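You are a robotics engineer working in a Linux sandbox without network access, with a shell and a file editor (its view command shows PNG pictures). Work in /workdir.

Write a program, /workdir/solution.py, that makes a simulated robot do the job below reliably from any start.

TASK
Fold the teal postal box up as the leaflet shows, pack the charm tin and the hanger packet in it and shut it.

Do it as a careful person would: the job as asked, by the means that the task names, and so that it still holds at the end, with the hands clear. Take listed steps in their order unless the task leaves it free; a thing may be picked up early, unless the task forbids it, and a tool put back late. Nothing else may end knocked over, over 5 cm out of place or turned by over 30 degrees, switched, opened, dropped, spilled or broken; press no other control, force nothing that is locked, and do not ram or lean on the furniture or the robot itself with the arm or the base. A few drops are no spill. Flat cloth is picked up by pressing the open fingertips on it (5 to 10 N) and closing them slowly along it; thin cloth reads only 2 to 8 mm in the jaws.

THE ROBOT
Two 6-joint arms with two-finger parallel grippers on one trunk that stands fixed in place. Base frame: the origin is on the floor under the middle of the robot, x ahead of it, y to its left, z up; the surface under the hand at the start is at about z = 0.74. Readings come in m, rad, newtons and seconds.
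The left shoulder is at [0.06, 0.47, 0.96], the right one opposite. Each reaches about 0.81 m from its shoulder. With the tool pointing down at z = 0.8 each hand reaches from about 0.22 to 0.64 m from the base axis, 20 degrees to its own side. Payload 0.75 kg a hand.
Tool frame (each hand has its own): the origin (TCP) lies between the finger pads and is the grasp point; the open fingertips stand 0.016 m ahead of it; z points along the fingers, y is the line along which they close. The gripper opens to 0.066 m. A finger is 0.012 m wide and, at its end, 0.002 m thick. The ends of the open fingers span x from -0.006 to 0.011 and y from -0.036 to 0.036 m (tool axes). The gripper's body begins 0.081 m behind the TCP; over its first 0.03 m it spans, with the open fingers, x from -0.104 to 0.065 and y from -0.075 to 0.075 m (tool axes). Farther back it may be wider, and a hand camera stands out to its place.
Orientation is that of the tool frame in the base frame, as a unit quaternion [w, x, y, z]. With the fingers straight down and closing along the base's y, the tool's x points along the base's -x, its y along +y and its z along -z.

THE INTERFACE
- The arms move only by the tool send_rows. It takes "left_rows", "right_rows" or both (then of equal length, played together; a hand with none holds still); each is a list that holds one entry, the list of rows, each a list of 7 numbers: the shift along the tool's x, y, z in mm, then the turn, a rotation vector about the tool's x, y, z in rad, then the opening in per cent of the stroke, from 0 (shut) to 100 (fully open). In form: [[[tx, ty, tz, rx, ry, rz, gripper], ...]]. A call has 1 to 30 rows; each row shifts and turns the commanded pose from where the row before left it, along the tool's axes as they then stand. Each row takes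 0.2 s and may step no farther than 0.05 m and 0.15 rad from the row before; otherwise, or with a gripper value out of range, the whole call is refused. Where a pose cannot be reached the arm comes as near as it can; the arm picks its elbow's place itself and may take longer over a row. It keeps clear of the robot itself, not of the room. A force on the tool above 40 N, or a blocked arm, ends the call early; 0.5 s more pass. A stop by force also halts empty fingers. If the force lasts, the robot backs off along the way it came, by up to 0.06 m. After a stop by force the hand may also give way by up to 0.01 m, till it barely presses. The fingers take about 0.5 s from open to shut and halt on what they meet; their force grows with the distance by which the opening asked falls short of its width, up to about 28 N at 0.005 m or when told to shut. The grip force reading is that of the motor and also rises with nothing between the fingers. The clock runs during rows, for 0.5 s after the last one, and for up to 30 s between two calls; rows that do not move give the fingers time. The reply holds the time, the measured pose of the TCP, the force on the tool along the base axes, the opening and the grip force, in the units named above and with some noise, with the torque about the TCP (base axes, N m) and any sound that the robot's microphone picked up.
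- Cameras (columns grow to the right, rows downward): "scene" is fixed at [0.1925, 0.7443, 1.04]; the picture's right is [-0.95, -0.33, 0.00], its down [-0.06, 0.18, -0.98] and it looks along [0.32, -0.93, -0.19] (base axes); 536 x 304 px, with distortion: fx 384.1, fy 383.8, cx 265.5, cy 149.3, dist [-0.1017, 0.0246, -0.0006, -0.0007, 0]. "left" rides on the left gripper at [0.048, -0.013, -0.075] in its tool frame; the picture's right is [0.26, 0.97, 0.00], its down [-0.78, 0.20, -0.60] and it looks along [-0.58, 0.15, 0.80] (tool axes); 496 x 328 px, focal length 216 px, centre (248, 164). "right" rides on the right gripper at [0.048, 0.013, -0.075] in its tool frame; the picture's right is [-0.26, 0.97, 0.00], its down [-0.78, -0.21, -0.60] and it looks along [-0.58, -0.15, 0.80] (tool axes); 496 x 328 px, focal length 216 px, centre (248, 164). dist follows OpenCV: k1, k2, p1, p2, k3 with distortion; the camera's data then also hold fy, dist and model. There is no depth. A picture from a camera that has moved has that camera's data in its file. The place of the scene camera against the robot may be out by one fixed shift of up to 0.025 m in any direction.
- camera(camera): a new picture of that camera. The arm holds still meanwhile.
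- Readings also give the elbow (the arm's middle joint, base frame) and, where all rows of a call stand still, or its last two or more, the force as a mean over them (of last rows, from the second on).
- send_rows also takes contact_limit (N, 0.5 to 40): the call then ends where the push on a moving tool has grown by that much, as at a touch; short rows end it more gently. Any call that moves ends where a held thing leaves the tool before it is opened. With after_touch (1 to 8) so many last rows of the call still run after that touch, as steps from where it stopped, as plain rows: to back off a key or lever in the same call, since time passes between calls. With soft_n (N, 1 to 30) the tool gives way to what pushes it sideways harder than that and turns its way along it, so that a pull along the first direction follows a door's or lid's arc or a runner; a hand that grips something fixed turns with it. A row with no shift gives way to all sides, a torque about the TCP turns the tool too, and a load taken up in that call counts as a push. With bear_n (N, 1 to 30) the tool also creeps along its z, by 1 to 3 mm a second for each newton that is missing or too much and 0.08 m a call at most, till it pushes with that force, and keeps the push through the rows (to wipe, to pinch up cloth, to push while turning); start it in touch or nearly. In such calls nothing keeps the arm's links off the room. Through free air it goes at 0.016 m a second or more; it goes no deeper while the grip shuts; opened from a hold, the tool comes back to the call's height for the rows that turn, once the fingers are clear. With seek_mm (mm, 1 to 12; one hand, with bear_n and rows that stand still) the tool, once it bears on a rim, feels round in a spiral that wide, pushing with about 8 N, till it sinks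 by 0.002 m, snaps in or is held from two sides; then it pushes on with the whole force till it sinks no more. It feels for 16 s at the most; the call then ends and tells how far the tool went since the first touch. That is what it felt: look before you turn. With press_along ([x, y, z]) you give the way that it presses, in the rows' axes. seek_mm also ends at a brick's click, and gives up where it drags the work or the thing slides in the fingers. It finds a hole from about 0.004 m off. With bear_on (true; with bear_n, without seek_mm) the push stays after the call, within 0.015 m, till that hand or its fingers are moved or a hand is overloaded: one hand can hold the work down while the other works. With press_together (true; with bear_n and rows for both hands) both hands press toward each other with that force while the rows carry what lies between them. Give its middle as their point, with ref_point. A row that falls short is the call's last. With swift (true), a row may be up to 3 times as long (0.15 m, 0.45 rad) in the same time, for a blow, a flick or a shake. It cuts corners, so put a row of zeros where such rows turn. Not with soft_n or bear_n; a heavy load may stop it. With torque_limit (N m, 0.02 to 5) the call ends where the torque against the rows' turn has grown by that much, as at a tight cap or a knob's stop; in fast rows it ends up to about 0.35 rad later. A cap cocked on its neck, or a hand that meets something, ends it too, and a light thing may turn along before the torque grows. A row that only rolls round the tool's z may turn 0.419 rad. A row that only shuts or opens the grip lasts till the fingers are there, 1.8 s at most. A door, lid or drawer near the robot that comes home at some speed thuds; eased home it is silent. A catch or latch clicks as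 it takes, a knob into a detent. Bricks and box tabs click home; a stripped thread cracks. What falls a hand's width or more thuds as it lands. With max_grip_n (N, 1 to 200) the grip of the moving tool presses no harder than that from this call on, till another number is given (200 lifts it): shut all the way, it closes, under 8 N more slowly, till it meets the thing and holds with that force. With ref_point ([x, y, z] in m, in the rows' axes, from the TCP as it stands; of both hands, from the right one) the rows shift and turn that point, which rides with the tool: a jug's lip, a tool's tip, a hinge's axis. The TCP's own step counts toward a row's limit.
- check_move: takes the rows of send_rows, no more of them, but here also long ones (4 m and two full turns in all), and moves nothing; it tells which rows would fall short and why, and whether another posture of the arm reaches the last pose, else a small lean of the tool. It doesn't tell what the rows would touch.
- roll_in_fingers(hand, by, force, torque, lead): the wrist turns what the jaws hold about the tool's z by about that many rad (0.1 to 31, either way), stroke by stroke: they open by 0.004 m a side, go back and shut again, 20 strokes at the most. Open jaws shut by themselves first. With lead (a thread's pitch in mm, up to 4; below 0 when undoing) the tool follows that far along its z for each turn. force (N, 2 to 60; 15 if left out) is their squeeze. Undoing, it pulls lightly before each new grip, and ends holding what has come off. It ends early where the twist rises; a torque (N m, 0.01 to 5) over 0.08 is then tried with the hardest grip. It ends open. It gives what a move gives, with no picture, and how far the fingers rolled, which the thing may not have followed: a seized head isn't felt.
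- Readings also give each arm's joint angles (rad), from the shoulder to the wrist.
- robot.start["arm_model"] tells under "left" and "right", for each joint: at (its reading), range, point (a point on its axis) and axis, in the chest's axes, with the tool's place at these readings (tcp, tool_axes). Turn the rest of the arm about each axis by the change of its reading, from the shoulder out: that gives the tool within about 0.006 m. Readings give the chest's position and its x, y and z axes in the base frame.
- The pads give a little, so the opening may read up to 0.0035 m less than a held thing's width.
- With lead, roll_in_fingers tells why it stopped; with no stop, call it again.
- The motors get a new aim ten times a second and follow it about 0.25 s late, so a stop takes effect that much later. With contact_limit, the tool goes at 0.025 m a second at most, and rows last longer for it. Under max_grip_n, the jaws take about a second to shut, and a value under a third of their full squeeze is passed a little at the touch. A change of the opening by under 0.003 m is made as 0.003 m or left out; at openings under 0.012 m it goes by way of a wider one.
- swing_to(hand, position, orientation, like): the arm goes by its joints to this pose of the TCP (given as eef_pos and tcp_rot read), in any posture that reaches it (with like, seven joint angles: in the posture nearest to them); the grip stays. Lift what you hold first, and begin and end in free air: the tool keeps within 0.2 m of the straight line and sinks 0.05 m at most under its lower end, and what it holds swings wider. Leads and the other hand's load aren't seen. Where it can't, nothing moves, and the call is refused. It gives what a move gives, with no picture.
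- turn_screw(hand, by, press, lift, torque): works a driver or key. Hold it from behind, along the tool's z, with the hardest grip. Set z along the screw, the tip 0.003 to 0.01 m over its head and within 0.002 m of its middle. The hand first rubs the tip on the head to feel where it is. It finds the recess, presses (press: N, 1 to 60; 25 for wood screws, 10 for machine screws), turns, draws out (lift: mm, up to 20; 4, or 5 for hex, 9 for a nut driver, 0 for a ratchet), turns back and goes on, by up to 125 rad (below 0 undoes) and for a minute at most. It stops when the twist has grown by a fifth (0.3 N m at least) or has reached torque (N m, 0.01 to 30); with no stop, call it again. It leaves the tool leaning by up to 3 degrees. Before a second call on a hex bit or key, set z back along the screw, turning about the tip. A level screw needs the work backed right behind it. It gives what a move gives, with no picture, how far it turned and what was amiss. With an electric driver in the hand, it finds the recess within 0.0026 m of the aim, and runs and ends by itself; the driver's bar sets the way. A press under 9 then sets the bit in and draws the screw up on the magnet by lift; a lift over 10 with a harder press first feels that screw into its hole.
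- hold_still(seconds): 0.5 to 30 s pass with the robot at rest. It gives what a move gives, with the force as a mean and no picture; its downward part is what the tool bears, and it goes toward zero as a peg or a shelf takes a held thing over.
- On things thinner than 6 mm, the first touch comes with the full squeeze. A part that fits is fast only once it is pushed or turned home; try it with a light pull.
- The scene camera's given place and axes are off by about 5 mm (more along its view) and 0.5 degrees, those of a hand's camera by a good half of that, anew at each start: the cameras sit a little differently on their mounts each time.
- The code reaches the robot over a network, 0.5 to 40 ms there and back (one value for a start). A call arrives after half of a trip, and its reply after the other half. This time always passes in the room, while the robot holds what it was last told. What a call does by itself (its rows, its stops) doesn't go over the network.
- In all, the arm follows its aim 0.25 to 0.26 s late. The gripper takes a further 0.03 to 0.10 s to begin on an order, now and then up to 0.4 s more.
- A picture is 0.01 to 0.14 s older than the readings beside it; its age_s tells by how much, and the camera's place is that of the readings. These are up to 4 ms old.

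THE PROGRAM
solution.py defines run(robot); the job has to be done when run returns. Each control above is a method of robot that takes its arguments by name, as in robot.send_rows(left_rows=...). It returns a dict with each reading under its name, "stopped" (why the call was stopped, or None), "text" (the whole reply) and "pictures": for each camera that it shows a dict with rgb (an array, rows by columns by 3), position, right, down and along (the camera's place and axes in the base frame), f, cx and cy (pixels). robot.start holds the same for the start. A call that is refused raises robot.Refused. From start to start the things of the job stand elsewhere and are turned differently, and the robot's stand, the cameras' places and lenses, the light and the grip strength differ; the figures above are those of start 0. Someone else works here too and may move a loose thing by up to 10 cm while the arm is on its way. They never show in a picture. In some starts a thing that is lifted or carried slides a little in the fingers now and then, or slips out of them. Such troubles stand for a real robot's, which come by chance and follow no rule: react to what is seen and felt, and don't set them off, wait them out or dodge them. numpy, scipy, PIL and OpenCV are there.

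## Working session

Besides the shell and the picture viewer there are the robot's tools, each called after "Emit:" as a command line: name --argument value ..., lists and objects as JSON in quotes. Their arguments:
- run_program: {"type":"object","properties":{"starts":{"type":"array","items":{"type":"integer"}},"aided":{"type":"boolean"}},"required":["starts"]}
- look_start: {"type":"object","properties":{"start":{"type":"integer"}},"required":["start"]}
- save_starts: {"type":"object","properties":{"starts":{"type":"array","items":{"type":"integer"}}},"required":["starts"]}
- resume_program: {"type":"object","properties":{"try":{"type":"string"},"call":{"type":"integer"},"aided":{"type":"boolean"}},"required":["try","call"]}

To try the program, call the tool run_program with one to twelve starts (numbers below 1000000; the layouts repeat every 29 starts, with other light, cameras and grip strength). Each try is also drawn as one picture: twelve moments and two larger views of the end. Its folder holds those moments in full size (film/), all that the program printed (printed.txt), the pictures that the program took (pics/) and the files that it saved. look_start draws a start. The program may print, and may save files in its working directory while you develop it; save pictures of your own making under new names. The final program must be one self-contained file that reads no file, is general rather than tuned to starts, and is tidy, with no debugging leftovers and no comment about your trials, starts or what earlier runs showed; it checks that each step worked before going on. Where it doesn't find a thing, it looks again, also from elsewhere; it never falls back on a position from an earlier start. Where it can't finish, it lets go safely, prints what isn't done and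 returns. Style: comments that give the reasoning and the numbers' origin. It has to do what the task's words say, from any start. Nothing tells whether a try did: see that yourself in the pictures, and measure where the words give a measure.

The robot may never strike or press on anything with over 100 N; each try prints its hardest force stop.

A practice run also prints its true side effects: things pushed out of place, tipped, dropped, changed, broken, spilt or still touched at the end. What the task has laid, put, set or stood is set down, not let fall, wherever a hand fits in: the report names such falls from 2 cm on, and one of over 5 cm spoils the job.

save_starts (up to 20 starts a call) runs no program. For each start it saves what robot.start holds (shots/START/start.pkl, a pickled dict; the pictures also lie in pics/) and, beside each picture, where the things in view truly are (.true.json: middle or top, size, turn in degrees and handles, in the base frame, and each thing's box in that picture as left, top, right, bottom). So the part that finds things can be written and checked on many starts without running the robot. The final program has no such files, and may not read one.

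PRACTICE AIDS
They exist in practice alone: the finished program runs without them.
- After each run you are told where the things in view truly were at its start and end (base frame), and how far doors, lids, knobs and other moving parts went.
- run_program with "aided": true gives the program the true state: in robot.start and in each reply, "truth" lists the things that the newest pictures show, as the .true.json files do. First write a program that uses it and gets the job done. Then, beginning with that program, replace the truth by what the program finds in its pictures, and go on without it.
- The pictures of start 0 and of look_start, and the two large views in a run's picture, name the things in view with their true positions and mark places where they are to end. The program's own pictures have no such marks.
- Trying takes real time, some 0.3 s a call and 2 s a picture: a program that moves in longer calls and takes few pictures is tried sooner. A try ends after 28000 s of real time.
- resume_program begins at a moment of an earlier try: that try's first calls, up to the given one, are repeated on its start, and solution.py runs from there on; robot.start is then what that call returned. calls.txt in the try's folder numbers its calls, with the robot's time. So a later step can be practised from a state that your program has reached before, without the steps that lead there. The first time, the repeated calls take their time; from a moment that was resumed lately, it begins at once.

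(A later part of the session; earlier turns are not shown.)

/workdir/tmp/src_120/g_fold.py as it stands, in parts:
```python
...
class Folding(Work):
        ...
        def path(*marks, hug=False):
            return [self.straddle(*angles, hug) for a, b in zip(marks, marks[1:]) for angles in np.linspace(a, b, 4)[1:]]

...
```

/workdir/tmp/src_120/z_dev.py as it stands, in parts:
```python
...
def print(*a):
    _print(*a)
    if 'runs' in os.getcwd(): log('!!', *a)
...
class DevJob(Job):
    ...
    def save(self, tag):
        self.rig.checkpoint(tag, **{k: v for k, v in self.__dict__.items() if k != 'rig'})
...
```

Emit:
run_program --starts '[145,148,120,121,122,123,124,125,126,127]'

```text
start 145: the program ran to its end; ended at 1394 s after 878 calls; force stops 0; side effects: none; picture: runs/120_start145/film.png
truly, at the start (base frame, m): teal postal box middle [0.457, -0.03, 0.741], turned 107.0 degrees; charm tin middle [0.567, 0.22, 0.748], turned -77.0 degrees; teal postal box inside top [0.455, -0.03, 0.743], turned 107.0 degrees; hanger packet middle [0.418, -0.231, 0.748], turned -94.0 degrees; teal postal box left lid wing middle [0.343, -0.154, 0.741], turned to 0.0 degrees (shut 90.0, open 0.0); teal postal box left back ear middle [0.415, -0.143, 0.741], turned to 0.0 degrees (shut 90.0, open 0.0); teal postal box lid middle [0.321, -0.071, 0.741], turned to -0.0 degrees (shut 90.0, open 0.0); teal postal box left side middle [0.485, -0.122, 0.741], turned to 0.0 degrees (shut 90.0, open 0.0); teal postal box back wall middle [0.386, -0.051, 0.741], turned to -0.0 degrees (shut 90.0, open 0.0); teal postal box lid flap middle [0.259, -0.089, 0.741], turned to 0.0 degrees (shut 90.0, open 0.0); teal postal box right back ear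 middle [0.359, 0.041, 0.741], turned to 0.0 degrees (shut 90.0, open 0.0); teal postal box right lid wing middle [0.294, 0.011, 0.741], turned to 0.0 degrees (shut 90.0, open 0.0); teal postal box right side middle [0.429, 0.062, 0.741], turned to 0.0 degrees (shut 90.0, open 0.0); teal postal box left front ear middle [0.556, -0.1, 0.741], turned to -0.0 degrees (shut 90.0, open 0.0); teal postal box right front ear middle [0.501, 0.084, 0.741], turned to -0.0 degrees (shut 90.0, open 0.0); teal postal box front wall middle [0.528, -0.009, 0.741], turned to -0.0 degrees (shut 90.0, open 0.0)
truly, at the end (base frame, m): teal postal box middle [0.395, 0.077, 0.741], turned 177.0 degrees; teal postal box inside top [0.395, 0.076, 0.743], turned 177.0 degrees; teal postal box wall top middle [0.398, 0.128, 0.78], turned to 94.0 degrees (shut 90.0, open 0.0); teal postal box front wall middle [0.398, 0.132, 0.761], turned to 89.2 degrees (shut 90.0, open 0.0); teal postal box inner wall middle [0.398, 0.125, 0.761], turned to 85.0 degrees (shut 90.0, open 0.0); teal postal box back wall middle [0.392, 0.022, 0.761], turned to 87.0 degrees (shut 90.0, open 0.0); teal postal box lid flap middle [0.398, 0.12, 0.761], turned to 84.0 degrees (shut 90.0, open 0.0); teal postal box lid middle [0.395, 0.07, 0.778], turned to 95.3 degrees (shut 90.0, open 0.0); teal postal box right side middle [0.319, 0.081, 0.761], turned to 90.2 degrees (shut 90.0, open 0.0); teal postal box left side middle [0.472, 0.073, 0.761], turned to 90.2 degrees (shut 90.0, open 0.0); box leaflet middle [0.773, 0.052, 0.873], turned -83.0 degrees
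truly, parts that move: teal postal box left lid wing turns from 90 (shut) to 0 (open) degrees: 0 at the start, -0.2 to 165 on the way, 97.6 at the end; teal postal box left back ear turns from 90 (shut) to 0 (open) degrees: 0 at the start, -72.8 to 150.9 on the way, 89.3 at the end; teal postal box lid turns from 90 (shut) to 0 (open) degrees: -0 at the start, -0 to 95.3 on the way, 95.3 at the end; teal postal box left side turns from 90 (shut) to 0 (open) degrees: 0 at the start, 0 to 158.6 on the way, 90.2 at the end; teal postal box back wall turns from 90 (shut) to 0 (open) degrees: -0 at the start, -1.8 to 90.8 on the way, 87 at the end; teal postal box lid flap turns from 90 (shut) to 0 (open) degrees: 0 at the start, 0 to 119 on the way, 84 at the end; teal postal box right back ear turns from 90 (shut) to 0 (open) degrees: 0 at the start, -73.7 to 153.7 on the way, 89.3 at the end; teal postal box right lid wing turns from 90 (shut) to 0 (open) degrees: 0 at the start, 0 to 167.9 on the way, 99.4 at the end
The box is folded, packed and shut.

start 148: the program ran to its end; ended at 1288 s after 830 calls; force stops 0; side effects: none; picture: runs/120_start148/film.png
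truly, at the start (base frame, m): teal postal box middle [0.461, -0.057, 0.741], turned -167.0 degrees; charm tin middle [0.459, 0.268, 0.748], turned -6.0 degrees; teal postal box inside top [0.462, -0.059, 0.743], turned -167.0 degrees; hanger packet middle [0.463, 0.172, 0.748], turned 66.0 degrees; teal postal box right back ear middle [0.385, -0.15, 0.741], turned to 0.0 degrees (shut 90.0, open 0.0); teal postal box right side middle [0.368, -0.079, 0.741], turned to 0.0 degrees (shut 90.0, open 0.0); teal postal box right lid wing middle [0.411, -0.218, 0.741], turned to 0.0 degrees (shut 90.0, open 0.0); teal postal box right front ear middle [0.351, -0.006, 0.741], turned to -0.0 degrees (shut 90.0, open 0.0); teal postal box back wall middle [0.478, -0.129, 0.741], turned to -0.0 degrees (shut 90.0, open 0.0); teal postal box lid middle [0.494, -0.196, 0.741], turned to -0.0 degrees (shut 90.0, open 0.0); teal postal box front wall middle [0.444, 0.015, 0.741], turned to -0.0 degrees (shut 90.0, open 0.0); teal postal box wall top middle [0.439, 0.037, 0.741], turned to -0.0 degrees (shut 90.0, open 0.0); teal postal box inner wall middle [0.434, 0.059, 0.741], turned to 0.0 degrees (shut 90.0, open 0.0); teal postal box lid flap middle [0.509, -0.258, 0.741], turned to 0.0 degrees (shut 90.0, open 0.0); teal postal box left back ear middle [0.571, -0.106, 0.741], turned to 0.0 degrees (shut 90.0, open 0.0); teal postal box left side middle [0.555, -0.035, 0.741], turned to 0.0 degrees (shut 90.0, open 0.0)
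truly, at the end (base frame, m): teal postal box inside top [0.393, 0.075, 0.743], turned 179.0 degrees; teal postal box wall top middle [0.393, 0.128, 0.781], turned to 89.7 degrees (shut 90.0, open 0.0); teal postal box back wall middle [0.392, 0.022, 0.761], turned to 87.1 degrees (shut 90.0, open 0.0); teal postal box front wall middle [0.394, 0.131, 0.761], turned to 89.2 degrees (shut 90.0, open 0.0); teal postal box inner wall middle [0.393, 0.124, 0.761], turned to 89.2 degrees (shut 90.0, open 0.0); teal postal box lid flap middle [0.393, 0.119, 0.76], turned to 83.2 degrees (shut 90.0, open 0.0); teal postal box lid middle [0.392, 0.07, 0.778], turned to 96.1 degrees (shut 90.0, open 0.0); teal postal box right side middle [0.316, 0.078, 0.761], turned to 90.7 degrees (shut 90.0, open 0.0); teal postal box left side middle [0.469, 0.075, 0.761], turned to 90.9 degrees (shut 90.0, open 0.0); box leaflet middle [0.77, 0.105, 0.873], turned -88.0 degrees
truly, parts that move: teal postal box right back ear turns from 90 (shut) to 0 (open) degrees: 0 at the start, -75.2 to 152.6 on the way, 89.3 at the end; teal postal box right side turns from 90 (shut) to 0 (open) degrees: 0 at the start, 0 to 159.4 on the way, 90.7 at the end; teal postal box right lid wing turns from 90 (shut) to 0 (open) degrees: 0 at the start, 0 to 169.6 on the way, 100.8 at the end; teal postal box right front ear turns from 90 (shut) to 0 (open) degrees: -0 at the start, -75.2 to 153 on the way, 89.5 at the end; teal postal box back wall turns from 90 (shut) to 0 (open) degrees: -0 at the start, -1.8 to 90.7 on the way, 87.1 at the end; teal postal box lid turns from 90 (shut) to 0 (open) degrees: -0 at the start, -0 to 96.2 on the way, 96.1 at the end; teal postal box front wall turns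 from 90 (shut) to 0 (open) degrees: -0 at the start, -0 to 91 on the way, 89.2 at the end; teal postal box wall top turns from 90 (shut) to 0 (open) degrees: -0 at the start, -0.1 to 95.7 on the way, 89.7 at the end
The box is folded, packed and shut.

start 120: the program ran to its end; ended at 1351 s after 852 calls; force stops 0; side effects: none; picture: runs/120_start120/film.png
truly, at the start (base frame, m): teal postal box middle [0.304, -0.135, 0.741], turned -170.0 degrees; charm tin middle [0.376, 0.216, 0.748], turned -74.0 degrees; teal postal box inside top [0.304, -0.137, 0.743], turned -170.0 degrees; hanger packet middle [0.497, -0.313, 0.748], turned -146.0 degrees; teal postal box lid flap middle [0.341, -0.338, 0.741], turned to 0.0 degrees (shut 90.0, open 0.0); teal postal box inner wall middle [0.282, -0.018, 0.741], turned to 0.0 degrees (shut 90.0, open 0.0); teal postal box lid middle [0.329, -0.275, 0.741], turned to -0.0 degrees (shut 90.0, open 0.0); teal postal box left lid wing middle [0.414, -0.262, 0.741], turned to 0.0 degrees (shut 90.0, open 0.0); teal postal box left front ear middle [0.385, -0.044, 0.741], turned to -0.0 degrees (shut 90.0, open 0.0); teal postal box wall top middle [0.286, -0.04, 0.741], turned to -0.0 degrees (shut 90.0, open 0.0); teal postal box front wall middle [0.29, -0.062, 0.741], turned to -0.0 degrees (shut 90.0, open 0.0); teal postal box back wall middle [0.317, -0.207, 0.741], turned to -0.0 degrees (shut 90.0, open 0.0); teal postal box right lid wing middle [0.245, -0.293, 0.741], turned to 0.0 degrees (shut 90.0, open 0.0); teal postal box left back ear middle [0.411, -0.189, 0.741], turned to 0.0 degrees (shut 90.0, open 0.0); teal postal box left side middle [0.398, -0.118, 0.741], turned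 to 0.0 degrees (shut 90.0, open 0.0); teal postal box right back ear middle [0.222, -0.224, 0.741], turned to 0.0 degrees (shut 90.0, open 0.0)
truly, at the end (base frame, m): teal postal box inside top [0.395, 0.078, 0.743], turned 179.0 degrees; teal postal box wall top middle [0.395, 0.131, 0.78], turned to 94.0 degrees (shut 90.0, open 0.0); teal postal box front wall middle [0.395, 0.134, 0.761], turned to 89.2 degrees (shut 90.0, open 0.0); teal postal box inner wall middle [0.395, 0.127, 0.761], turned to 85.0 degrees (shut 90.0, open 0.0); teal postal box back wall middle [0.394, 0.024, 0.761], turned to 87.0 degrees (shut 90.0, open 0.0); teal postal box lid flap middle [0.395, 0.122, 0.761], turned to 84.0 degrees (shut 90.0, open 0.0); teal postal box lid middle [0.395, 0.072, 0.778], turned to 95.3 degrees (shut 90.0, open 0.0); teal postal box right side middle [0.318, 0.081, 0.761], turned to 90.2 degrees (shut 90.0, open 0.0); teal postal box left side middle [0.471, 0.078, 0.761], turned to 90.0 degrees (shut 90.0, open 0.0); box leaflet middle [0.682, -0.13, 0.873], turned -93.0 degrees
truly, parts that move: teal postal box lid flap turns from 90 (shut) to 0 (open) degrees: 0 at the start, 0 to 114.3 on the way, 84 at the end; teal postal box inner wall turns from 90 (shut) to 0 (open) degrees: 0 at the start, -0.1 to 107.7 on the way, 85 at the end; teal postal box lid turns from 90 (shut) to 0 (open) degrees: -0 at the start, -0 to 95.3 on the way, 95.3 at the end; teal postal box left lid wing turns from 90 (shut) to 0 (open) degrees: 0 at the start, 0 to 172 on the way, 102.3 at the end; teal postal box left front ear turns from 90 (shut) to 0 (open) degrees: -0 at the start, -67.4 to 150.1 on the way, 89.5 at the end; teal postal box wall top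 turns from 90 (shut) to 0 (open) degrees: -0 at the start, -0.1 to 98.1 on the way, 94 at the end; teal postal box front wall turns from 90 (shut) to 0 (open) degrees: -0 at the start, -0 to 90.8 on the way, 89.2 at the end; teal postal box back wall turns from 90 (shut) to 0 (open) degrees: -0 at the start, -2.5 to 90.8 on the way, 87 at the end
folding the lid up: stopped in row 3 (right hand): the held thing left the tool; the commanded pose is now the measured one
packing: the charm tin isn't in the fingers
The box is folded, packed and shut.

start 121: the program ran to its end; ended at 1330 s after 842 calls; force stops 0; side effects: none; picture: runs/120_start121/film.png
truly, at the start (base frame, m): teal postal box middle [0.438, 0.013, 0.741], turned -168.0 degrees; charm tin middle [0.268, 0.16, 0.748], turned 147.0 degrees; teal postal box inside top [0.438, 0.011, 0.743], turned -168.0 degrees; hanger packet middle [0.329, -0.218, 0.748], turned 177.0 degrees; teal postal box inner wall middle [0.413, 0.129, 0.741], turned to 0.0 degrees (shut 90.0, open 0.0); teal postal box wall top middle [0.418, 0.107, 0.741], turned to -0.0 degrees (shut 90.0, open 0.0); teal postal box front wall middle [0.422, 0.085, 0.741], turned to -0.0 degrees (shut 90.0, open 0.0); teal postal box right front ear middle [0.328, 0.066, 0.741], turned to -0.0 degrees (shut 90.0, open 0.0); teal postal box left front ear middle [0.516, 0.106, 0.741], turned to -0.0 degrees (shut 90.0, open 0.0); teal postal box right lid wing middle [0.384, -0.147, 0.741], turned to 0.0 degrees (shut 90.0, open 0.0); teal postal box right side middle [0.344, -0.007, 0.741], turned to 0.0 degrees (shut 90.0, open 0.0); teal postal box right back ear middle [0.359, -0.078, 0.741], turned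 to 0.0 degrees (shut 90.0, open 0.0); teal postal box left side middle [0.532, 0.033, 0.741], turned to 0.0 degrees (shut 90.0, open 0.0); teal postal box lid middle [0.467, -0.126, 0.741], turned to -0.0 degrees (shut 90.0, open 0.0); teal postal box lid flap middle [0.48, -0.189, 0.741], turned to 0.0 degrees (shut 90.0, open 0.0); teal postal box back wall middle [0.453, -0.059, 0.741], turned to -0.0 degrees (shut 90.0, open 0.0)
truly, at the end (base frame, m): teal postal box inside top [0.407, 0.078, 0.743], turned 179.0 degrees; teal postal box wall top middle [0.408, 0.131, 0.78], turned to 94.9 degrees (shut 90.0, open 0.0); teal postal box back wall middle [0.407, 0.025, 0.761], turned to 87.0 degrees (shut 90.0, open 0.0); teal postal box front wall middle [0.408, 0.135, 0.761], turned to 89.3 degrees (shut 90.0, open 0.0); teal postal box inner wall middle [0.408, 0.127, 0.761], turned to 84.0 degrees (shut 90.0, open 0.0); teal postal box lid flap middle [0.408, 0.123, 0.76], turned to 83.5 degrees (shut 90.0, open 0.0); teal postal box lid middle [0.407, 0.073, 0.778], turned to 95.8 degrees (shut 90.0, open 0.0); teal postal box right side middle [0.331, 0.081, 0.761], turned to 90.9 degrees (shut 90.0, open 0.0); teal postal box left side middle [0.484, 0.079, 0.761], turned to 90.5 degrees (shut 90.0, open 0.0); box leaflet middle [0.665, -0.008, 0.873], turned -86.0 degrees
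truly, parts that move: teal postal box inner wall turns from 90 (shut) to 0 (open) degrees: 0 at the start, 0 to 108.1 on the way, 84 at the end; teal postal box wall top turns from 90 (shut) to 0 (open) degrees: -0 at the start, -0 to 95.5 on the way, 94.9 at the end; teal postal box front wall turns from 90 (shut) to 0 (open) degrees: -0 at the start, -0 to 90.8 on the way, 89.3 at the end; teal postal box right front ear turns from 90 (shut) to 0 (open) degrees: -0 at the start, -74.7 to 152.9 on the way, 89.5 at the end; teal postal box left front ear turns from 90 (shut) to 0 (open) degrees: -0 at the start, -68.9 to 149.8 on the way, 89.5 at the end; teal postal box right lid wing turns from 90 (shut) to 0 (open) degrees: 0 at the start, 0 to 168.8 on the way, 100.2 at the end; teal postal box right side turns from 90 (shut) to 0 (open) degrees: 0 at the start, 0 to 159.2 on the way, 90.9 at the end; teal postal box right back ear turns from 90 (shut) to 0 (open) degrees: 0 at the start, -74.7 to 152.2 on the way, 89.3 at the end
folding the lid up: stopped in row 3 (right hand): the held thing left the tool; the commanded pose is now the measured one
The box is folded, packed and shut.

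start 122: the program ran to its end; ended at 1434 s after 892 calls; force stops 0; side effects: none; picture: runs/120_start122/film.png
truly, at the start (base frame, m): teal postal box middle [0.306, 0.013, 0.741], turned -91.0 degrees; charm tin middle [0.273, 0.275, 0.748], turned 32.0 degrees; teal postal box inside top [0.307, 0.012, 0.743], turned -91.0 degrees; hanger packet middle [0.328, -0.231, 0.748], turned -15.0 degrees; teal postal box left back ear middle [0.38, 0.107, 0.741], turned to 0.0 degrees (shut 90.0, open 0.0); teal postal box left side middle [0.307, 0.109, 0.741], turned to 0.0 degrees (shut 90.0, open 0.0); teal postal box right side middle [0.304, -0.084, 0.741], turned to 0.0 degrees (shut 90.0, open 0.0); teal postal box right back ear middle [0.377, -0.084, 0.741], turned to 0.0 degrees (shut 90.0, open 0.0); teal postal box left lid wing middle [0.451, 0.096, 0.741], turned to 0.0 degrees (shut 90.0, open 0.0); teal postal box back wall middle [0.379, 0.011, 0.741], turned to -0.0 degrees (shut 90.0, open 0.0); teal postal box right lid wing middle [0.449, -0.076, 0.741], turned to 0.0 degrees (shut 90.0, open 0.0); teal postal box right front ear middle [0.229, -0.082, 0.741], turned to -0.0 degrees (shut 90.0, open 0.0); teal postal box left front ear middle [0.232, 0.11, 0.741], turned to -0.0 degrees (shut 90.0, open 0.0); teal postal box lid middle [0.448, 0.01, 0.741], turned to -0.0 degrees (shut 90.0, open 0.0); teal postal box front wall middle [0.232, 0.014, 0.741], turned to -0.0 degrees (shut 90.0, open 0.0); teal postal box wall top middle [0.209, 0.014, 0.741], turned to -0.0 degrees (shut 90.0, open 0.0)
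truly, at the end (base frame, m): teal postal box middle [0.393, 0.073, 0.741], turned 179.0 degrees; teal postal box inside top [0.393, 0.071, 0.743], turned 179.0 degrees; teal postal box wall top middle [0.395, 0.124, 0.781], turned to 83.2 degrees (shut 90.0, open 0.0); teal postal box front wall middle [0.395, 0.127, 0.761], turned to 89.2 degrees (shut 90.0, open 0.0); teal postal box inner wall middle [0.394, 0.12, 0.762], turned to 95.6 degrees (shut 90.0, open 0.0); teal postal box lid flap middle [0.394, 0.116, 0.76], turned to 83.6 degrees (shut 90.0, open 0.0); teal postal box back wall middle [0.392, 0.018, 0.761], turned to 87.0 degrees (shut 90.0, open 0.0); teal postal box lid middle [0.393, 0.066, 0.778], turned to 95.8 degrees (shut 90.0, open 0.0); teal postal box right side middle [0.317, 0.075, 0.761], turned to 90.1 degrees (shut 90.0, open 0.0); teal postal box left side middle [0.47, 0.071, 0.761], turned to 90.0 degrees (shut 90.0, open 0.0); box leaflet middle [0.638, -0.051, 0.873], turned -91.0 degrees
truly, parts that move: teal postal box left back ear turns from 90 (shut) to 0 (open) degrees: 0 at the start, -71.9 to 150.1 on the way, 89.3 at the end; teal postal box left side turns from 90 (shut) to 0 (open) degrees: 0 at the start, -0.1 to 158.4 on the way, 90 at the end; teal postal box right side turns from 90 (shut) to 0 (open) degrees: 0 at the start, 0 to 158.9 on the way, 90.1 at the end; teal postal box right back ear turns from 90 (shut) to 0 (open) degrees: 0 at the start, -73.6 to 153.2 on the way, 89.3 at the end; teal postal box left lid wing turns from 90 (shut) to 0 (open) degrees: 0 at the start, 0 to 172 on the way, 101.9 at the end; teal postal box back wall turns from 90 (shut) to 0 (open) degrees: -0 at the start, -2.1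 to 90.7 on the way, 87 at the end; teal postal box right lid wing turns from 90 (shut) to 0 (open) degrees: 0 at the start, 0 to 168.3 on the way, 99.8 at the end; teal postal box right front ear turns from 90 (shut) to 0 (open) degrees: -0 at the start, -73.7 to 153.4 on the way, 89.5 at the end
The box is folded, packed and shut.

start 123: the program ran to its end; ended at 1451 s after 915 calls; force stops 0; side effects: none; picture: runs/120_start123/film.png
truly, at the start (base frame, m): teal postal box middle [0.367, -0.003, 0.741], turned -138.0 degrees; charm tin middle [0.548, 0.265, 0.748], turned 93.0 degrees; teal postal box inside top [0.368, -0.004, 0.743], turned -138.0 degrees; hanger packet middle [0.375, -0.245, 0.748], turned 167.0 degrees; teal postal box right lid wing middle [0.4, -0.168, 0.741], turned to 0.0 degrees (shut 90.0, open 0.0); teal postal box right back ear middle [0.345, -0.121, 0.741], turned to 0.0 degrees (shut 90.0, open 0.0); teal postal box lid middle [0.462, -0.108, 0.741], turned to -0.0 degrees (shut 90.0, open 0.0); teal postal box back wall middle [0.416, -0.058, 0.741], turned to -0.0 degrees (shut 90.0, open 0.0); teal postal box lid flap middle [0.505, -0.156, 0.741], turned to 0.0 degrees (shut 90.0, open 0.0); teal postal box right side middle [0.296, -0.067, 0.741], turned to 0.0 degrees (shut 90.0, open 0.0); teal postal box left lid wing middle [0.528, -0.052, 0.741], turned to 0.0 degrees (shut 90.0, open 0.0); teal postal box left back ear middle [0.487, 0.007, 0.741], turned to 0.0 degrees (shut 90.0, open 0.0); teal postal box right front ear middle [0.246, -0.012, 0.741], turned to -0.0 degrees (shut 90.0, open 0.0); teal postal box front wall middle [0.317, 0.052, 0.741], turned to -0.0 degrees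 (shut 90.0, open 0.0); teal postal box left side middle [0.438, 0.062, 0.741], turned to 0.0 degrees (shut 90.0, open 0.0); teal postal box wall top middle [0.302, 0.069, 0.741], turned to -0.0 degrees (shut 90.0, open 0.0)
truly, at the end (base frame, m): teal postal box inside top [0.382, 0.085, 0.743], turned -177.0 degrees; teal postal box wall top middle [0.379, 0.138, 0.781], turned to 86.3 degrees (shut 90.0, open 0.0); teal postal box back wall middle [0.385, 0.032, 0.761], turned to 87.0 degrees (shut 90.0, open 0.0); teal postal box front wall middle [0.379, 0.141, 0.761], turned to 89.2 degrees (shut 90.0, open 0.0); teal postal box inner wall middle [0.379, 0.134, 0.762], turned to 92.7 degrees (shut 90.0, open 0.0); teal postal box lid flap middle [0.38, 0.13, 0.761], turned to 83.6 degrees (shut 90.0, open 0.0); teal postal box lid middle [0.383, 0.08, 0.778], turned to 95.7 degrees (shut 90.0, open 0.0); teal postal box right side middle [0.306, 0.082, 0.761], turned to 90.2 degrees (shut 90.0, open 0.0); teal postal box left side middle [0.458, 0.091, 0.761], turned to 90.0 degrees (shut 90.0, open 0.0); box leaflet middle [0.732, -0.099, 0.873], turned -85.0 degrees
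truly, parts that move: teal postal box right lid wing turns from 90 (shut) to 0 (open) degrees: 0 at the start, 0 to 167.2 on the way, 99.4 at the end; teal postal box right back ear turns from 90 (shut) to 0 (open) degrees: 0 at the start, -75.7 to 153.8 on the way, 89.3 at the end; teal postal box lid turns from 90 (shut) to 0 (open) degrees: -0 at the start, -0 to 95.7 on the way, 95.7 at the end; teal postal box back wall turns from 90 (shut) to 0 (open) degrees: -0 at the start, -1.5 to 90.8 on the way, 87 at the end; teal postal box lid flap turns from 90 (shut) to 0 (open) degrees: 0 at the start, 0 to 116.5 on the way, 83.6 at the end; teal postal box right side turns from 90 (shut) to 0 (open) degrees: 0 at the start, 0 to 159.6 on the way, 90.2 at the end; teal postal box left lid wing turns from 90 (shut) to 0 (open) degrees: 0 at the start, 0 to 169.2 on the way, 99.9 at the end; teal postal box left back ear turns from 90 (shut) to 0 (open) degrees: 0 at the start, -72.7 to 151.9 on the way, 89.3 at the end
folding the lid: the finger has slipped off the card's edge
folding a wing: a panel doesn't give way
The box is folded, packed and shut.

start 124: the program ran to its end; ended at 1539 s after 995 calls; force stops 0; side effects: none; picture: runs/120_start124/film.png
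truly, at the start (base frame, m): teal postal box middle [0.397, -0.063, 0.741], turned -96.0 degrees; charm tin middle [0.468, 0.205, 0.748], turned -25.0 degrees; teal postal box inside top [0.399, -0.063, 0.743], turned -96.0 degrees; hanger packet middle [0.335, -0.319, 0.748], turned 126.0 degrees; teal postal box left side middle [0.408, 0.033, 0.741], turned to 0.0 degrees (shut 90.0, open 0.0); teal postal box left front ear middle [0.333, 0.041, 0.741], turned to -0.0 degrees (shut 90.0, open 0.0); teal postal box right side middle [0.387, -0.158, 0.741], turned to 0.0 degrees (shut 90.0, open 0.0); teal postal box left back ear middle [0.48, 0.025, 0.741], turned to 0.0 degrees (shut 90.0, open 0.0); teal postal box right back ear middle [0.46, -0.166, 0.741], turned to 0.0 degrees (shut 90.0, open 0.0); teal postal box right front ear middle [0.312, -0.15, 0.741], turned to -0.0 degrees (shut 90.0, open 0.0); teal postal box left lid wing middle [0.55, 0.007, 0.741], turned to 0.0 degrees (shut 90.0, open 0.0); teal postal box right lid wing middle [0.532, -0.164, 0.741], turned to 0.0 degrees (shut 90.0, open 0.0); teal postal box front wall middle [0.324, -0.055, 0.741], turned to -0.0 degrees (shut 90.0, open 0.0); teal postal box wall top middle [0.301, -0.052, 0.741], turned to -0.0 degrees (shut 90.0, open 0.0); teal postal box back wall middle [0.471, -0.071, 0.741], turned to -0.0 degrees (shut 90.0, open 0.0); teal postal box inner wall middle [0.279, -0.05, 0.741], turned to 0.0 degrees (shut 90.0, open 0.0)
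truly, at the end (base frame, m): teal postal box inside top [0.399, 0.067, 0.743], turned -178.0 degrees; teal postal box wall top middle [0.398, 0.12, 0.78], turned to 93.7 degrees (shut 90.0, open 0.0); teal postal box front wall middle [0.398, 0.123, 0.761], turned to 89.2 degrees (shut 90.0, open 0.0); teal postal box inner wall middle [0.398, 0.116, 0.761], turned to 85.3 degrees (shut 90.0, open 0.0); teal postal box lid flap middle [0.398, 0.112, 0.762], turned to 84.5 degrees (shut 90.0, open 0.0); teal postal box back wall middle [0.401, 0.014, 0.761], turned to 86.9 degrees (shut 90.0, open 0.0); teal postal box lid middle [0.399, 0.062, 0.779], turned to 94.8 degrees (shut 90.0, open 0.0); teal postal box right lid wing middle [0.329, 0.062, 0.765], turned to 99.1 degrees (shut 90.0, open 0.0); teal postal box right side middle [0.323, 0.067, 0.761], turned to 90.0 degrees (shut 90.0, open 0.0); teal postal box left side middle [0.476, 0.071, 0.761], turned to 90.0 degrees (shut 90.0, open 0.0); box leaflet middle [0.74, 0.059, 0.873], turned -88.0 degrees
truly, parts that move: teal postal box left side turns from 90 (shut) to 0 (open) degrees: 0 at the start, -0.2 to 158.7 on the way, 90 at the end; teal postal box left front ear turns from 90 (shut) to 0 (open) degrees: -0 at the start, -68.9 to 151.6 on the way, 89.5 at the end; teal postal box right side turns from 90 (shut) to 0 (open) degrees: 0 at the start, 0 to 157.3 on the way, 90 at the end; teal postal box left back ear turns from 90 (shut) to 0 (open) degrees: 0 at the start, -72.9 to 149.7 on the way, 89.3 at the end; teal postal box right back ear turns from 90 (shut) to 0 (open) degrees: 0 at the start, -68.3 to 152.5 on the way, 89.3 at the end; teal postal box right front ear turns from 90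 (shut) to 0 (open) degrees: -0 at the start, -68.3 to 153.4 on the way, 89.5 at the end; teal postal box left lid wing turns from 90 (shut) to 0 (open) degrees: 0 at the start, 0 to 170.5 on the way, 100.9 at the end; teal postal box right lid wing turns from 90 (shut) to 0 (open) degrees: 0 at the start, 0 to 166.6 on the way, 99.1 at the end
folding a wing: a panel doesn't give way
folding the lid up: stopped in row 3 (right hand): the held thing left the tool; the commanded pose is now the measured one
packing: a finger has come down on the hanger packet
packing: the hanger packet isn't where it was
The box is folded, packed and shut.

start 125: the program ran to its end; ended at 1318 s after 850 calls; force stops 0; side effects: none; picture: runs/120_start125/film.png
truly, at the start (base frame, m): teal postal box middle [0.401, -0.062, 0.741], turned -80.0 degrees; charm tin middle [0.44, 0.248, 0.748], turned -94.0 degrees; teal postal box inside top [0.402, -0.061, 0.743], turned -80.0 degrees; hanger packet middle [0.53, -0.217, 0.748], turned 164.0 degrees; teal postal box right front ear middle [0.344, -0.169, 0.741], turned to -0.0 degrees (shut 90.0, open 0.0); teal postal box right side middle [0.417, -0.156, 0.741], turned to 0.0 degrees (shut 90.0, open 0.0); teal postal box right back ear middle [0.489, -0.143, 0.741], turned to 0.0 degrees (shut 90.0, open 0.0); teal postal box front wall middle [0.328, -0.074, 0.741], turned to -0.0 degrees (shut 90.0, open 0.0); teal postal box wall top middle [0.305, -0.078, 0.741], turned to -0.0 degrees (shut 90.0, open 0.0); teal postal box inner wall middle [0.283, -0.082, 0.741], turned to 0.0 degrees (shut 90.0, open 0.0); teal postal box left side middle [0.384, 0.033, 0.741], turned to 0.0 degrees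 (shut 90.0, open 0.0); teal postal box back wall middle [0.473, -0.049, 0.741], turned to -0.0 degrees (shut 90.0, open 0.0); teal postal box left front ear middle [0.31, 0.02, 0.741], turned to -0.0 degrees (shut 90.0, open 0.0); teal postal box right lid wing middle [0.558, -0.121, 0.741], turned to 0.0 degrees (shut 90.0, open 0.0); teal postal box left back ear middle [0.456, 0.046, 0.741], turned to 0.0 degrees (shut 90.0, open 0.0); teal postal box lid middle [0.541, -0.037, 0.741], turned to -0.0 degrees (shut 90.0, open 0.0)
truly, at the end (base frame, m): teal postal box inside top [0.4, -0.08, 0.743], turned 2.0 degrees; teal postal box wall top middle [0.402, -0.132, 0.78], turned to 93.9 degrees (shut 90.0, open 0.0); teal postal box front wall middle [0.402, -0.136, 0.761], turned to 89.2 degrees (shut 90.0, open 0.0); teal postal box back wall middle [0.398, -0.026, 0.761], turned to 87.0 degrees (shut 90.0, open 0.0); teal postal box inner wall middle [0.402, -0.129, 0.761], turned to 85.0 degrees (shut 90.0, open 0.0); teal postal box lid flap middle [0.402, -0.124, 0.762], turned to 84.1 degrees (shut 90.0, open 0.0); teal postal box lid middle [0.4, -0.074, 0.779], turned to 95.2 degrees (shut 90.0, open 0.0); teal postal box left side middle [0.324, -0.084, 0.761], turned to 90.6 degrees (shut 90.0, open 0.0); teal postal box right side middle [0.477, -0.078, 0.761], turned to 90.3 degrees (shut 90.0, open 0.0); box leaflet middle [0.767, -0.12, 0.873], turned -90.0 degrees; glass cabochon middle [0.45, -0.55, 0.758], turned -90.0 degrees; inked core middle [0.53, -0.55, 0.76], turned -90.0 degrees; sample charm middle [0.604, -0.55, 0.754], turned -90.0 degrees; left layer board middle [0.525, -0.585, 0.749], turned -90.0 degrees; brass bezel middle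 [0.46, -0.62, 0.752], turned -90.0 degrees; picture disc middle [0.53, -0.62, 0.758], turned -90.0 degrees
truly, parts that move: teal postal box right front ear turns from 90 (shut) to 0 (open) degrees: -0 at the start, -67.1 to 150.8 on the way, 89.5 at the end; teal postal box right side turns from 90 (shut) to 0 (open) degrees: 0 at the start, 0 to 158.5 on the way, 90.3 at the end; teal postal box right back ear turns from 90 (shut) to 0 (open) degrees: 0 at the start, -72.4 to 151.2 on the way, 89.3 at the end; teal postal box front wall turns from 90 (shut) to 0 (open) degrees: -0 at the start, -0 to 90.8 on the way, 89.2 at the end; teal postal box wall top turns from 90 (shut) to 0 (open) degrees: -0 at the start, -0.1 to 95.4 on the way, 93.9 at the end; teal postal box inner wall turns from 90 (shut) to 0 (open) degrees: 0 at the start, 0 to 108.3 on the way, 85 at the end; teal postal box left side turns from 90 (shut) to 0 (open) degrees: 0 at the start, 0 to 159.1 on the way, 90.6 at the end; teal postal box back wall turns from 90 (shut) to 0 (open) degrees: -0 at the start, -2.2 to 90.8 on the way, 87 at the end
The box is folded, packed and shut.

start 126: the program ran to its end; ended at 1433 s after 889 calls; force stops 0; side effects: none; picture: runs/120_start126/film.png
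truly, at the start (base frame, m): teal postal box middle [0.332, -0.012, 0.741], turned -106.0 degrees; charm tin middle [0.35, 0.272, 0.748], turned -37.0 degrees; teal postal box inside top [0.333, -0.012, 0.743], turned -106.0 degrees; hanger packet middle [0.331, -0.244, 0.748], turned -1.0 degrees; teal postal box left side middle [0.357, 0.081, 0.741], turned to 0.0 degrees (shut 90.0, open 0.0); teal postal box left front ear middle [0.285, 0.101, 0.741], turned to -0.0 degrees (shut 90.0, open 0.0); teal postal box right side middle [0.306, -0.104, 0.741], turned to 0.0 degrees (shut 90.0, open 0.0); teal postal box right back ear middle [0.376, -0.124, 0.741], turned to 0.0 degrees (shut 90.0, open 0.0); teal postal box left back ear middle [0.428, 0.061, 0.741], turned to 0.0 degrees (shut 90.0, open 0.0); teal postal box right front ear middle [0.234, -0.084, 0.741], turned to -0.0 degrees (shut 90.0, open 0.0); teal postal box right lid wing middle [0.448, -0.133, 0.741], turned to 0.0 degrees (shut 90.0, open 0.0); teal postal box back wall middle [0.403, -0.031, 0.741], turned to -0.0 degrees (shut 90.0, open 0.0); teal postal box front wall middle [0.261, 0.008, 0.741], turned to -0.0 degrees (shut 90.0, open 0.0); teal postal box left lid wing middle [0.494, 0.032, 0.741], turned to 0.0 degrees (shut 90.0, open 0.0); teal postal box lid middle [0.469, -0.05, 0.741], turned to -0.0 degrees (shut 90.0, open 0.0); teal postal box wall top middle [0.239, 0.014, 0.741], turned to -0.0 degrees (shut 90.0, open 0.0)
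truly, at the end (base frame, m): teal postal box middle [0.395, 0.086, 0.741], turned 178.0 degrees; teal postal box inside top [0.395, 0.084, 0.743], turned 178.0 degrees; teal postal box wall top middle [0.397, 0.137, 0.78], turned to 94.0 degrees (shut 90.0, open 0.0); teal postal box back wall middle [0.394, 0.03, 0.761], turned to 87.1 degrees (shut 90.0, open 0.0); teal postal box front wall middle [0.397, 0.14, 0.761], turned to 89.2 degrees (shut 90.0, open 0.0); teal postal box inner wall middle [0.397, 0.133, 0.761], turned to 84.9 degrees (shut 90.0, open 0.0); teal postal box lid middle [0.395, 0.079, 0.777], turned to 96.7 degrees (shut 90.0, open 0.0); teal postal box lid flap middle [0.397, 0.128, 0.759], turned to 82.5 degrees (shut 90.0, open 0.0); teal postal box right side middle [0.319, 0.088, 0.761], turned to 90.1 degrees (shut 90.0, open 0.0); teal postal box left side middle [0.472, 0.083, 0.761], turned to 90.1 degrees (shut 90.0, open 0.0); box leaflet middle [0.677, -0.029, 0.873], turned -94.0 degrees
truly, parts that move: teal postal box left side turns from 90 (shut) to 0 (open) degrees: 0 at the start, 0 to 158.5 on the way, 90.1 at the end; teal postal box left front ear turns from 90 (shut) to 0 (open) degrees: -0 at the start, -67.8 to 150.8 on the way, 89.5 at the end; teal postal box right side turns from 90 (shut) to 0 (open) degrees: 0 at the start, 0 to 158.2 on the way, 90.1 at the end; teal postal box right back ear turns from 90 (shut) to 0 (open) degrees: 0 at the start, -71.4 to 153.5 on the way, 89.3 at the end; teal postal box left back ear turns from 90 (shut) to 0 (open) degrees: 0 at the start, -72.4 to 150.2 on the way, 89.3 at the end; teal postal box right front ear turns from 90 (shut) to 0 (open) degrees: -0 at the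 start, -71.4 to 153.4 on the way, 89.5 at the end; teal postal box right lid wing turns from 90 (shut) to 0 (open) degrees: 0 at the start, 0 to 169.8 on the way, 101.2 at the end; teal postal box back wall turns from 90 (shut) to 0 (open) degrees: -0 at the start, -2.2 to 90.8 on the way, 87.1 at the end
The box is folded, packed and shut.

start 127: the program ran to its end; ended at 1468 s after 955 calls; force stops 0; side effects: none; picture: runs/120_start127/film.png
truly, at the start (base frame, m): teal postal box middle [0.301, -0.08, 0.741], turned -98.0 degrees; charm tin middle [0.389, 0.099, 0.748], turned 91.0 degrees; teal postal box inside top [0.302, -0.08, 0.743], turned -98.0 degrees; hanger packet middle [0.353, -0.281, 0.748], turned -157.0 degrees; teal postal box right lid wing middle [0.431, -0.186, 0.741], turned to 0.0 degrees (shut 90.0, open 0.0); teal postal box right back ear middle [0.359, -0.185, 0.741], turned to 0.0 degrees (shut 90.0, open 0.0); teal postal box left side middle [0.315, 0.015, 0.741], turned to 0.0 degrees (shut 90.0, open 0.0); teal postal box left back ear middle [0.387, 0.004, 0.741], turned to 0.0 degrees (shut 90.0, open 0.0); teal postal box left front ear middle [0.24, 0.026, 0.741], turned to -0.0 degrees (shut 90.0, open 0.0); teal postal box right side middle [0.287, -0.175, 0.741], turned to 0.0 degrees (shut 90.0, open 0.0); teal postal box left lid wing middle [0.456, -0.016, 0.741], turned to 0.0 degrees (shut 90.0, open 0.0); teal postal box back wall middle [0.374, -0.09, 0.741], turned to -0.0 degrees (shut 90.0, open 0.0); teal postal box front wall middle [0.228, -0.069, 0.741], turned to -0.0 degrees (shut 90.0, open 0.0); teal postal box lid middle [0.441, -0.1, 0.741], turned to -0.0 degrees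 (shut 90.0, open 0.0); teal postal box lid flap middle [0.505, -0.11, 0.741], turned to 0.0 degrees (shut 90.0, open 0.0); teal postal box wall top middle [0.205, -0.066, 0.741], turned to -0.0 degrees (shut 90.0, open 0.0)
truly, at the end (base frame, m): teal postal box inside top [0.382, 0.078, 0.743], turned -179.0 degrees; teal postal box wall top middle [0.381, 0.131, 0.781], turned to 80.3 degrees (shut 90.0, open 0.0); teal postal box front wall middle [0.381, 0.134, 0.761], turned to 89.3 degrees (shut 90.0, open 0.0); teal postal box inner wall middle [0.381, 0.127, 0.762], turned to 98.5 degrees (shut 90.0, open 0.0); teal postal box back wall middle [0.383, 0.024, 0.761], turned to 87.0 degrees (shut 90.0, open 0.0); teal postal box lid flap middle [0.381, 0.122, 0.762], turned to 84.3 degrees (shut 90.0, open 0.0); teal postal box lid middle [0.382, 0.073, 0.779], turned to 95.1 degrees (shut 90.0, open 0.0); teal postal box right side middle [0.306, 0.078, 0.761], turned to 90.9 degrees (shut 90.0, open 0.0); teal postal box left side middle [0.458, 0.081, 0.761], turned to 90.9 degrees (shut 90.0, open 0.0); box leaflet middle [0.687, -0.151, 0.873], turned -92.0 degrees
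truly, parts that move: teal postal box right lid wing turns from 90 (shut) to 0 (open) degrees: 0 at the start, 0 to 164.1 on the way, 97.4 at the end; teal postal box right back ear turns from 90 (shut) to 0 (open) degrees: 0 at the start, -72.1 to 153.3 on the way, 89.3 at the end; teal postal box left side turns from 90 (shut) to 0 (open) degrees: 0 at the start, 0 to 158.6 on the way, 90.9 at the end; teal postal box left back ear turns from 90 (shut) to 0 (open) degrees: 0 at the start, -72.7 to 152.2 on the way, 89.3 at the end; teal postal box left front ear turns from 90 (shut) to 0 (open) degrees: -0 at the start, -68 to 150.5 on the way, 89.5 at the end; teal postal box right side turns from 90 (shut) to 0 (open) degrees: 0 at the start, 0 to 158 on the way, 90.9 at the end; teal postal box left lid wing turns from 90 (shut) to 0 (open) degrees: 0 at the start, 0 to 166.7 on the way, 98.5 at the end; teal postal box back wall turns from 90 (shut) to 0 (open) degrees: -0 at the start, -1.7 to 90.7 on the way, 87 at the end
moving the hanger packet aside: the hanger packet isn't in the fingers
The box is folded, packed and shut.
```

```bash
cd /workdir; cat tmp/ends.py; python3 tmp/ends.py 120; cmp solution.py tmp/final_120.py && cmp solution.py runs/120_start127/solution.py && echo same
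```

```text
import sys,glob,os,re
from PIL import Image, ImageDraw
run=sys.argv[1]
dirs=sorted(glob.glob('runs/%s_start*'%run))
W,H=330,218
cols=4
im=Image.new('RGB',(W*cols,H*((len(dirs)+1)//2)))
for i,d in enumerate(dirs):
    sc=sorted(glob.glob(d+'/pics/*_scene.png'),key=lambda p:int(os.path.basename(p).split('_')[0]))
    for k,s in enumerate(sc[-2:]):
        n=int(os.path.basename(s).split('_')[0])
        p=[q for q in (d+'/pics/%03d_left.png'%(n-2),) if os.path.exists(q)] or [s]
        a=Image.open(p[0]).convert('RGB'); w,h=a.size
        a=a.crop((w*.17,h*.08,w*.83,h*.74)).resize((W,H))
        ImageDraw.Draw(a).text((3,3),d.split('start')[1]+' '+os.path.basename(p[0]),fill='yellow')
        im.paste(a,((i%2*2+k)*W,i//2*H))
im.save('tmp/m.png')
same
```

View /workdir/tmp/m.png

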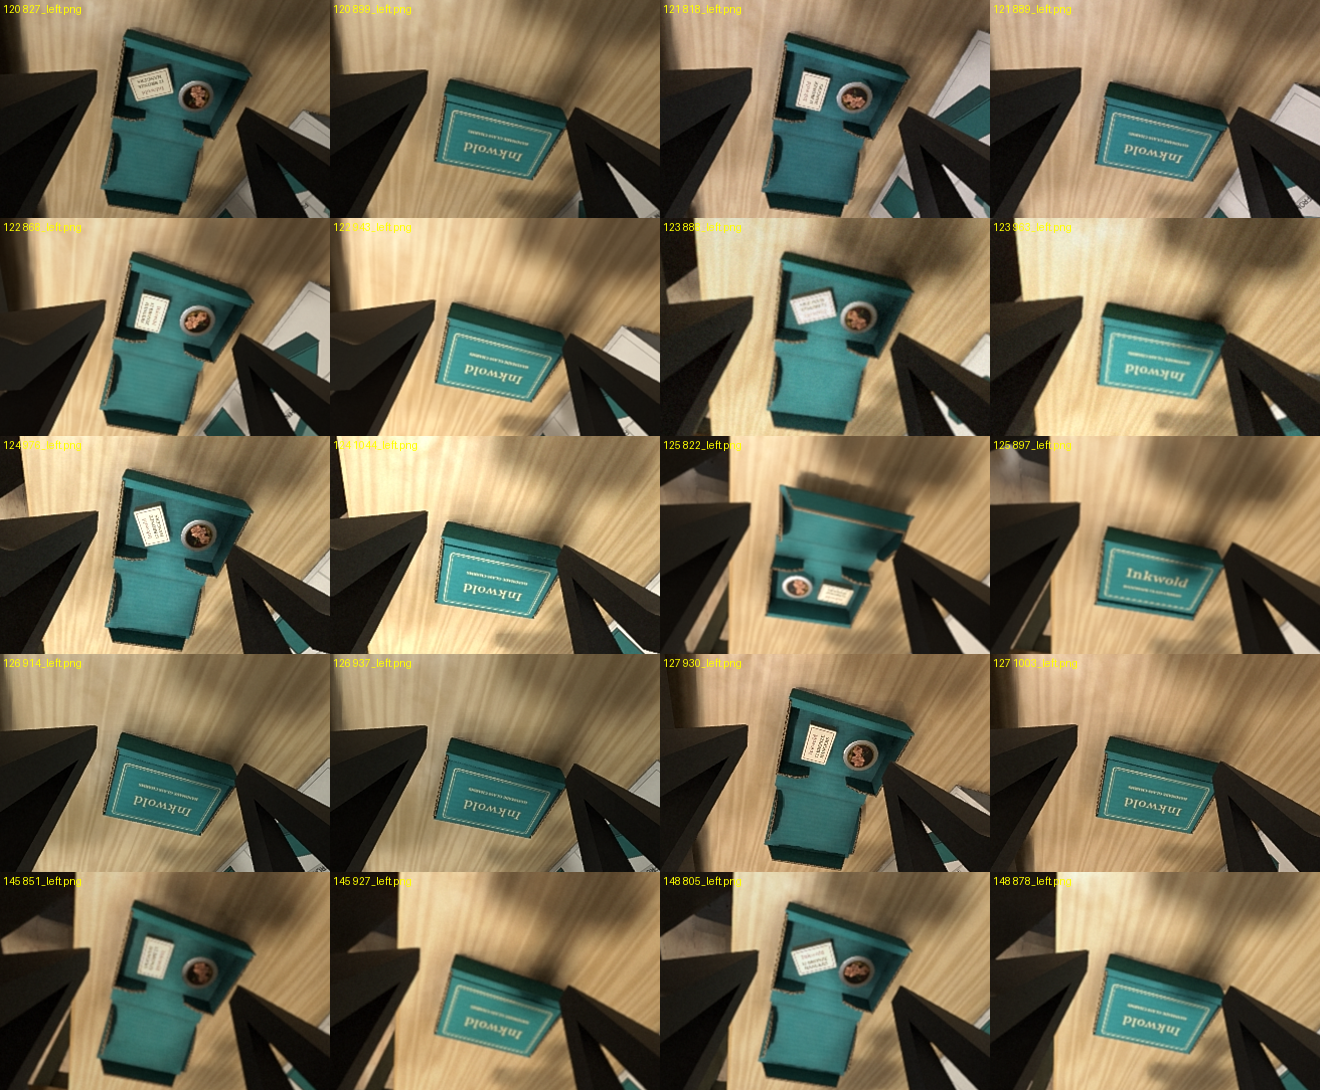

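```bash
cd /workdir && python3 - <<'E'
import glob,os
from PIL import Image
d='runs/120_start126'
ns=sorted(int(os.path.basename(p).split('_')[0]) for p in glob.glob(d+'/pics/*_scene.png'))[-3:]
print(ns)
im=Image.new('RGB',(496*3,328))
for i,n in enumerate(ns): im.paste(Image.open(d+'/pics/%03d_left.png'%(n-2)).convert('RGB'),(496*i,0))
im.save('tmp/m126.png')
E
```

```text
[839, 916, 939]
```

View /workdir/tmp/m126.png

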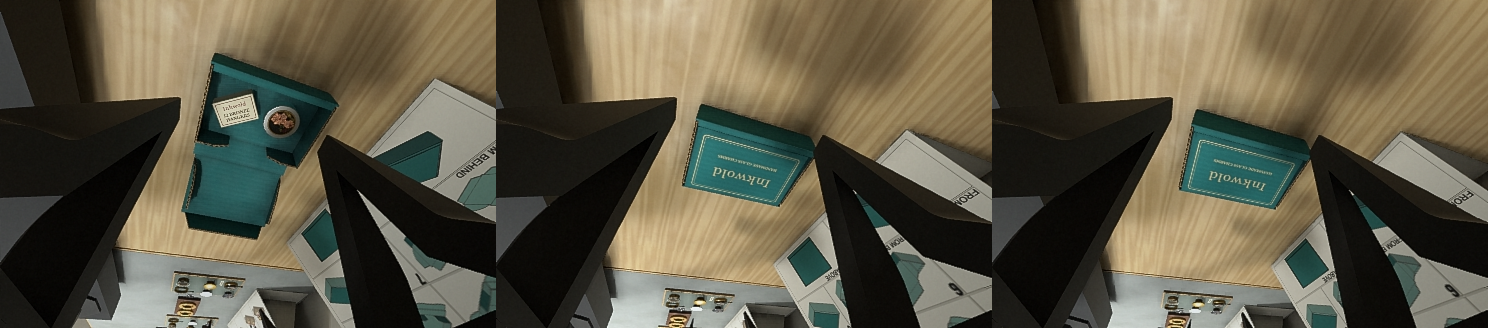

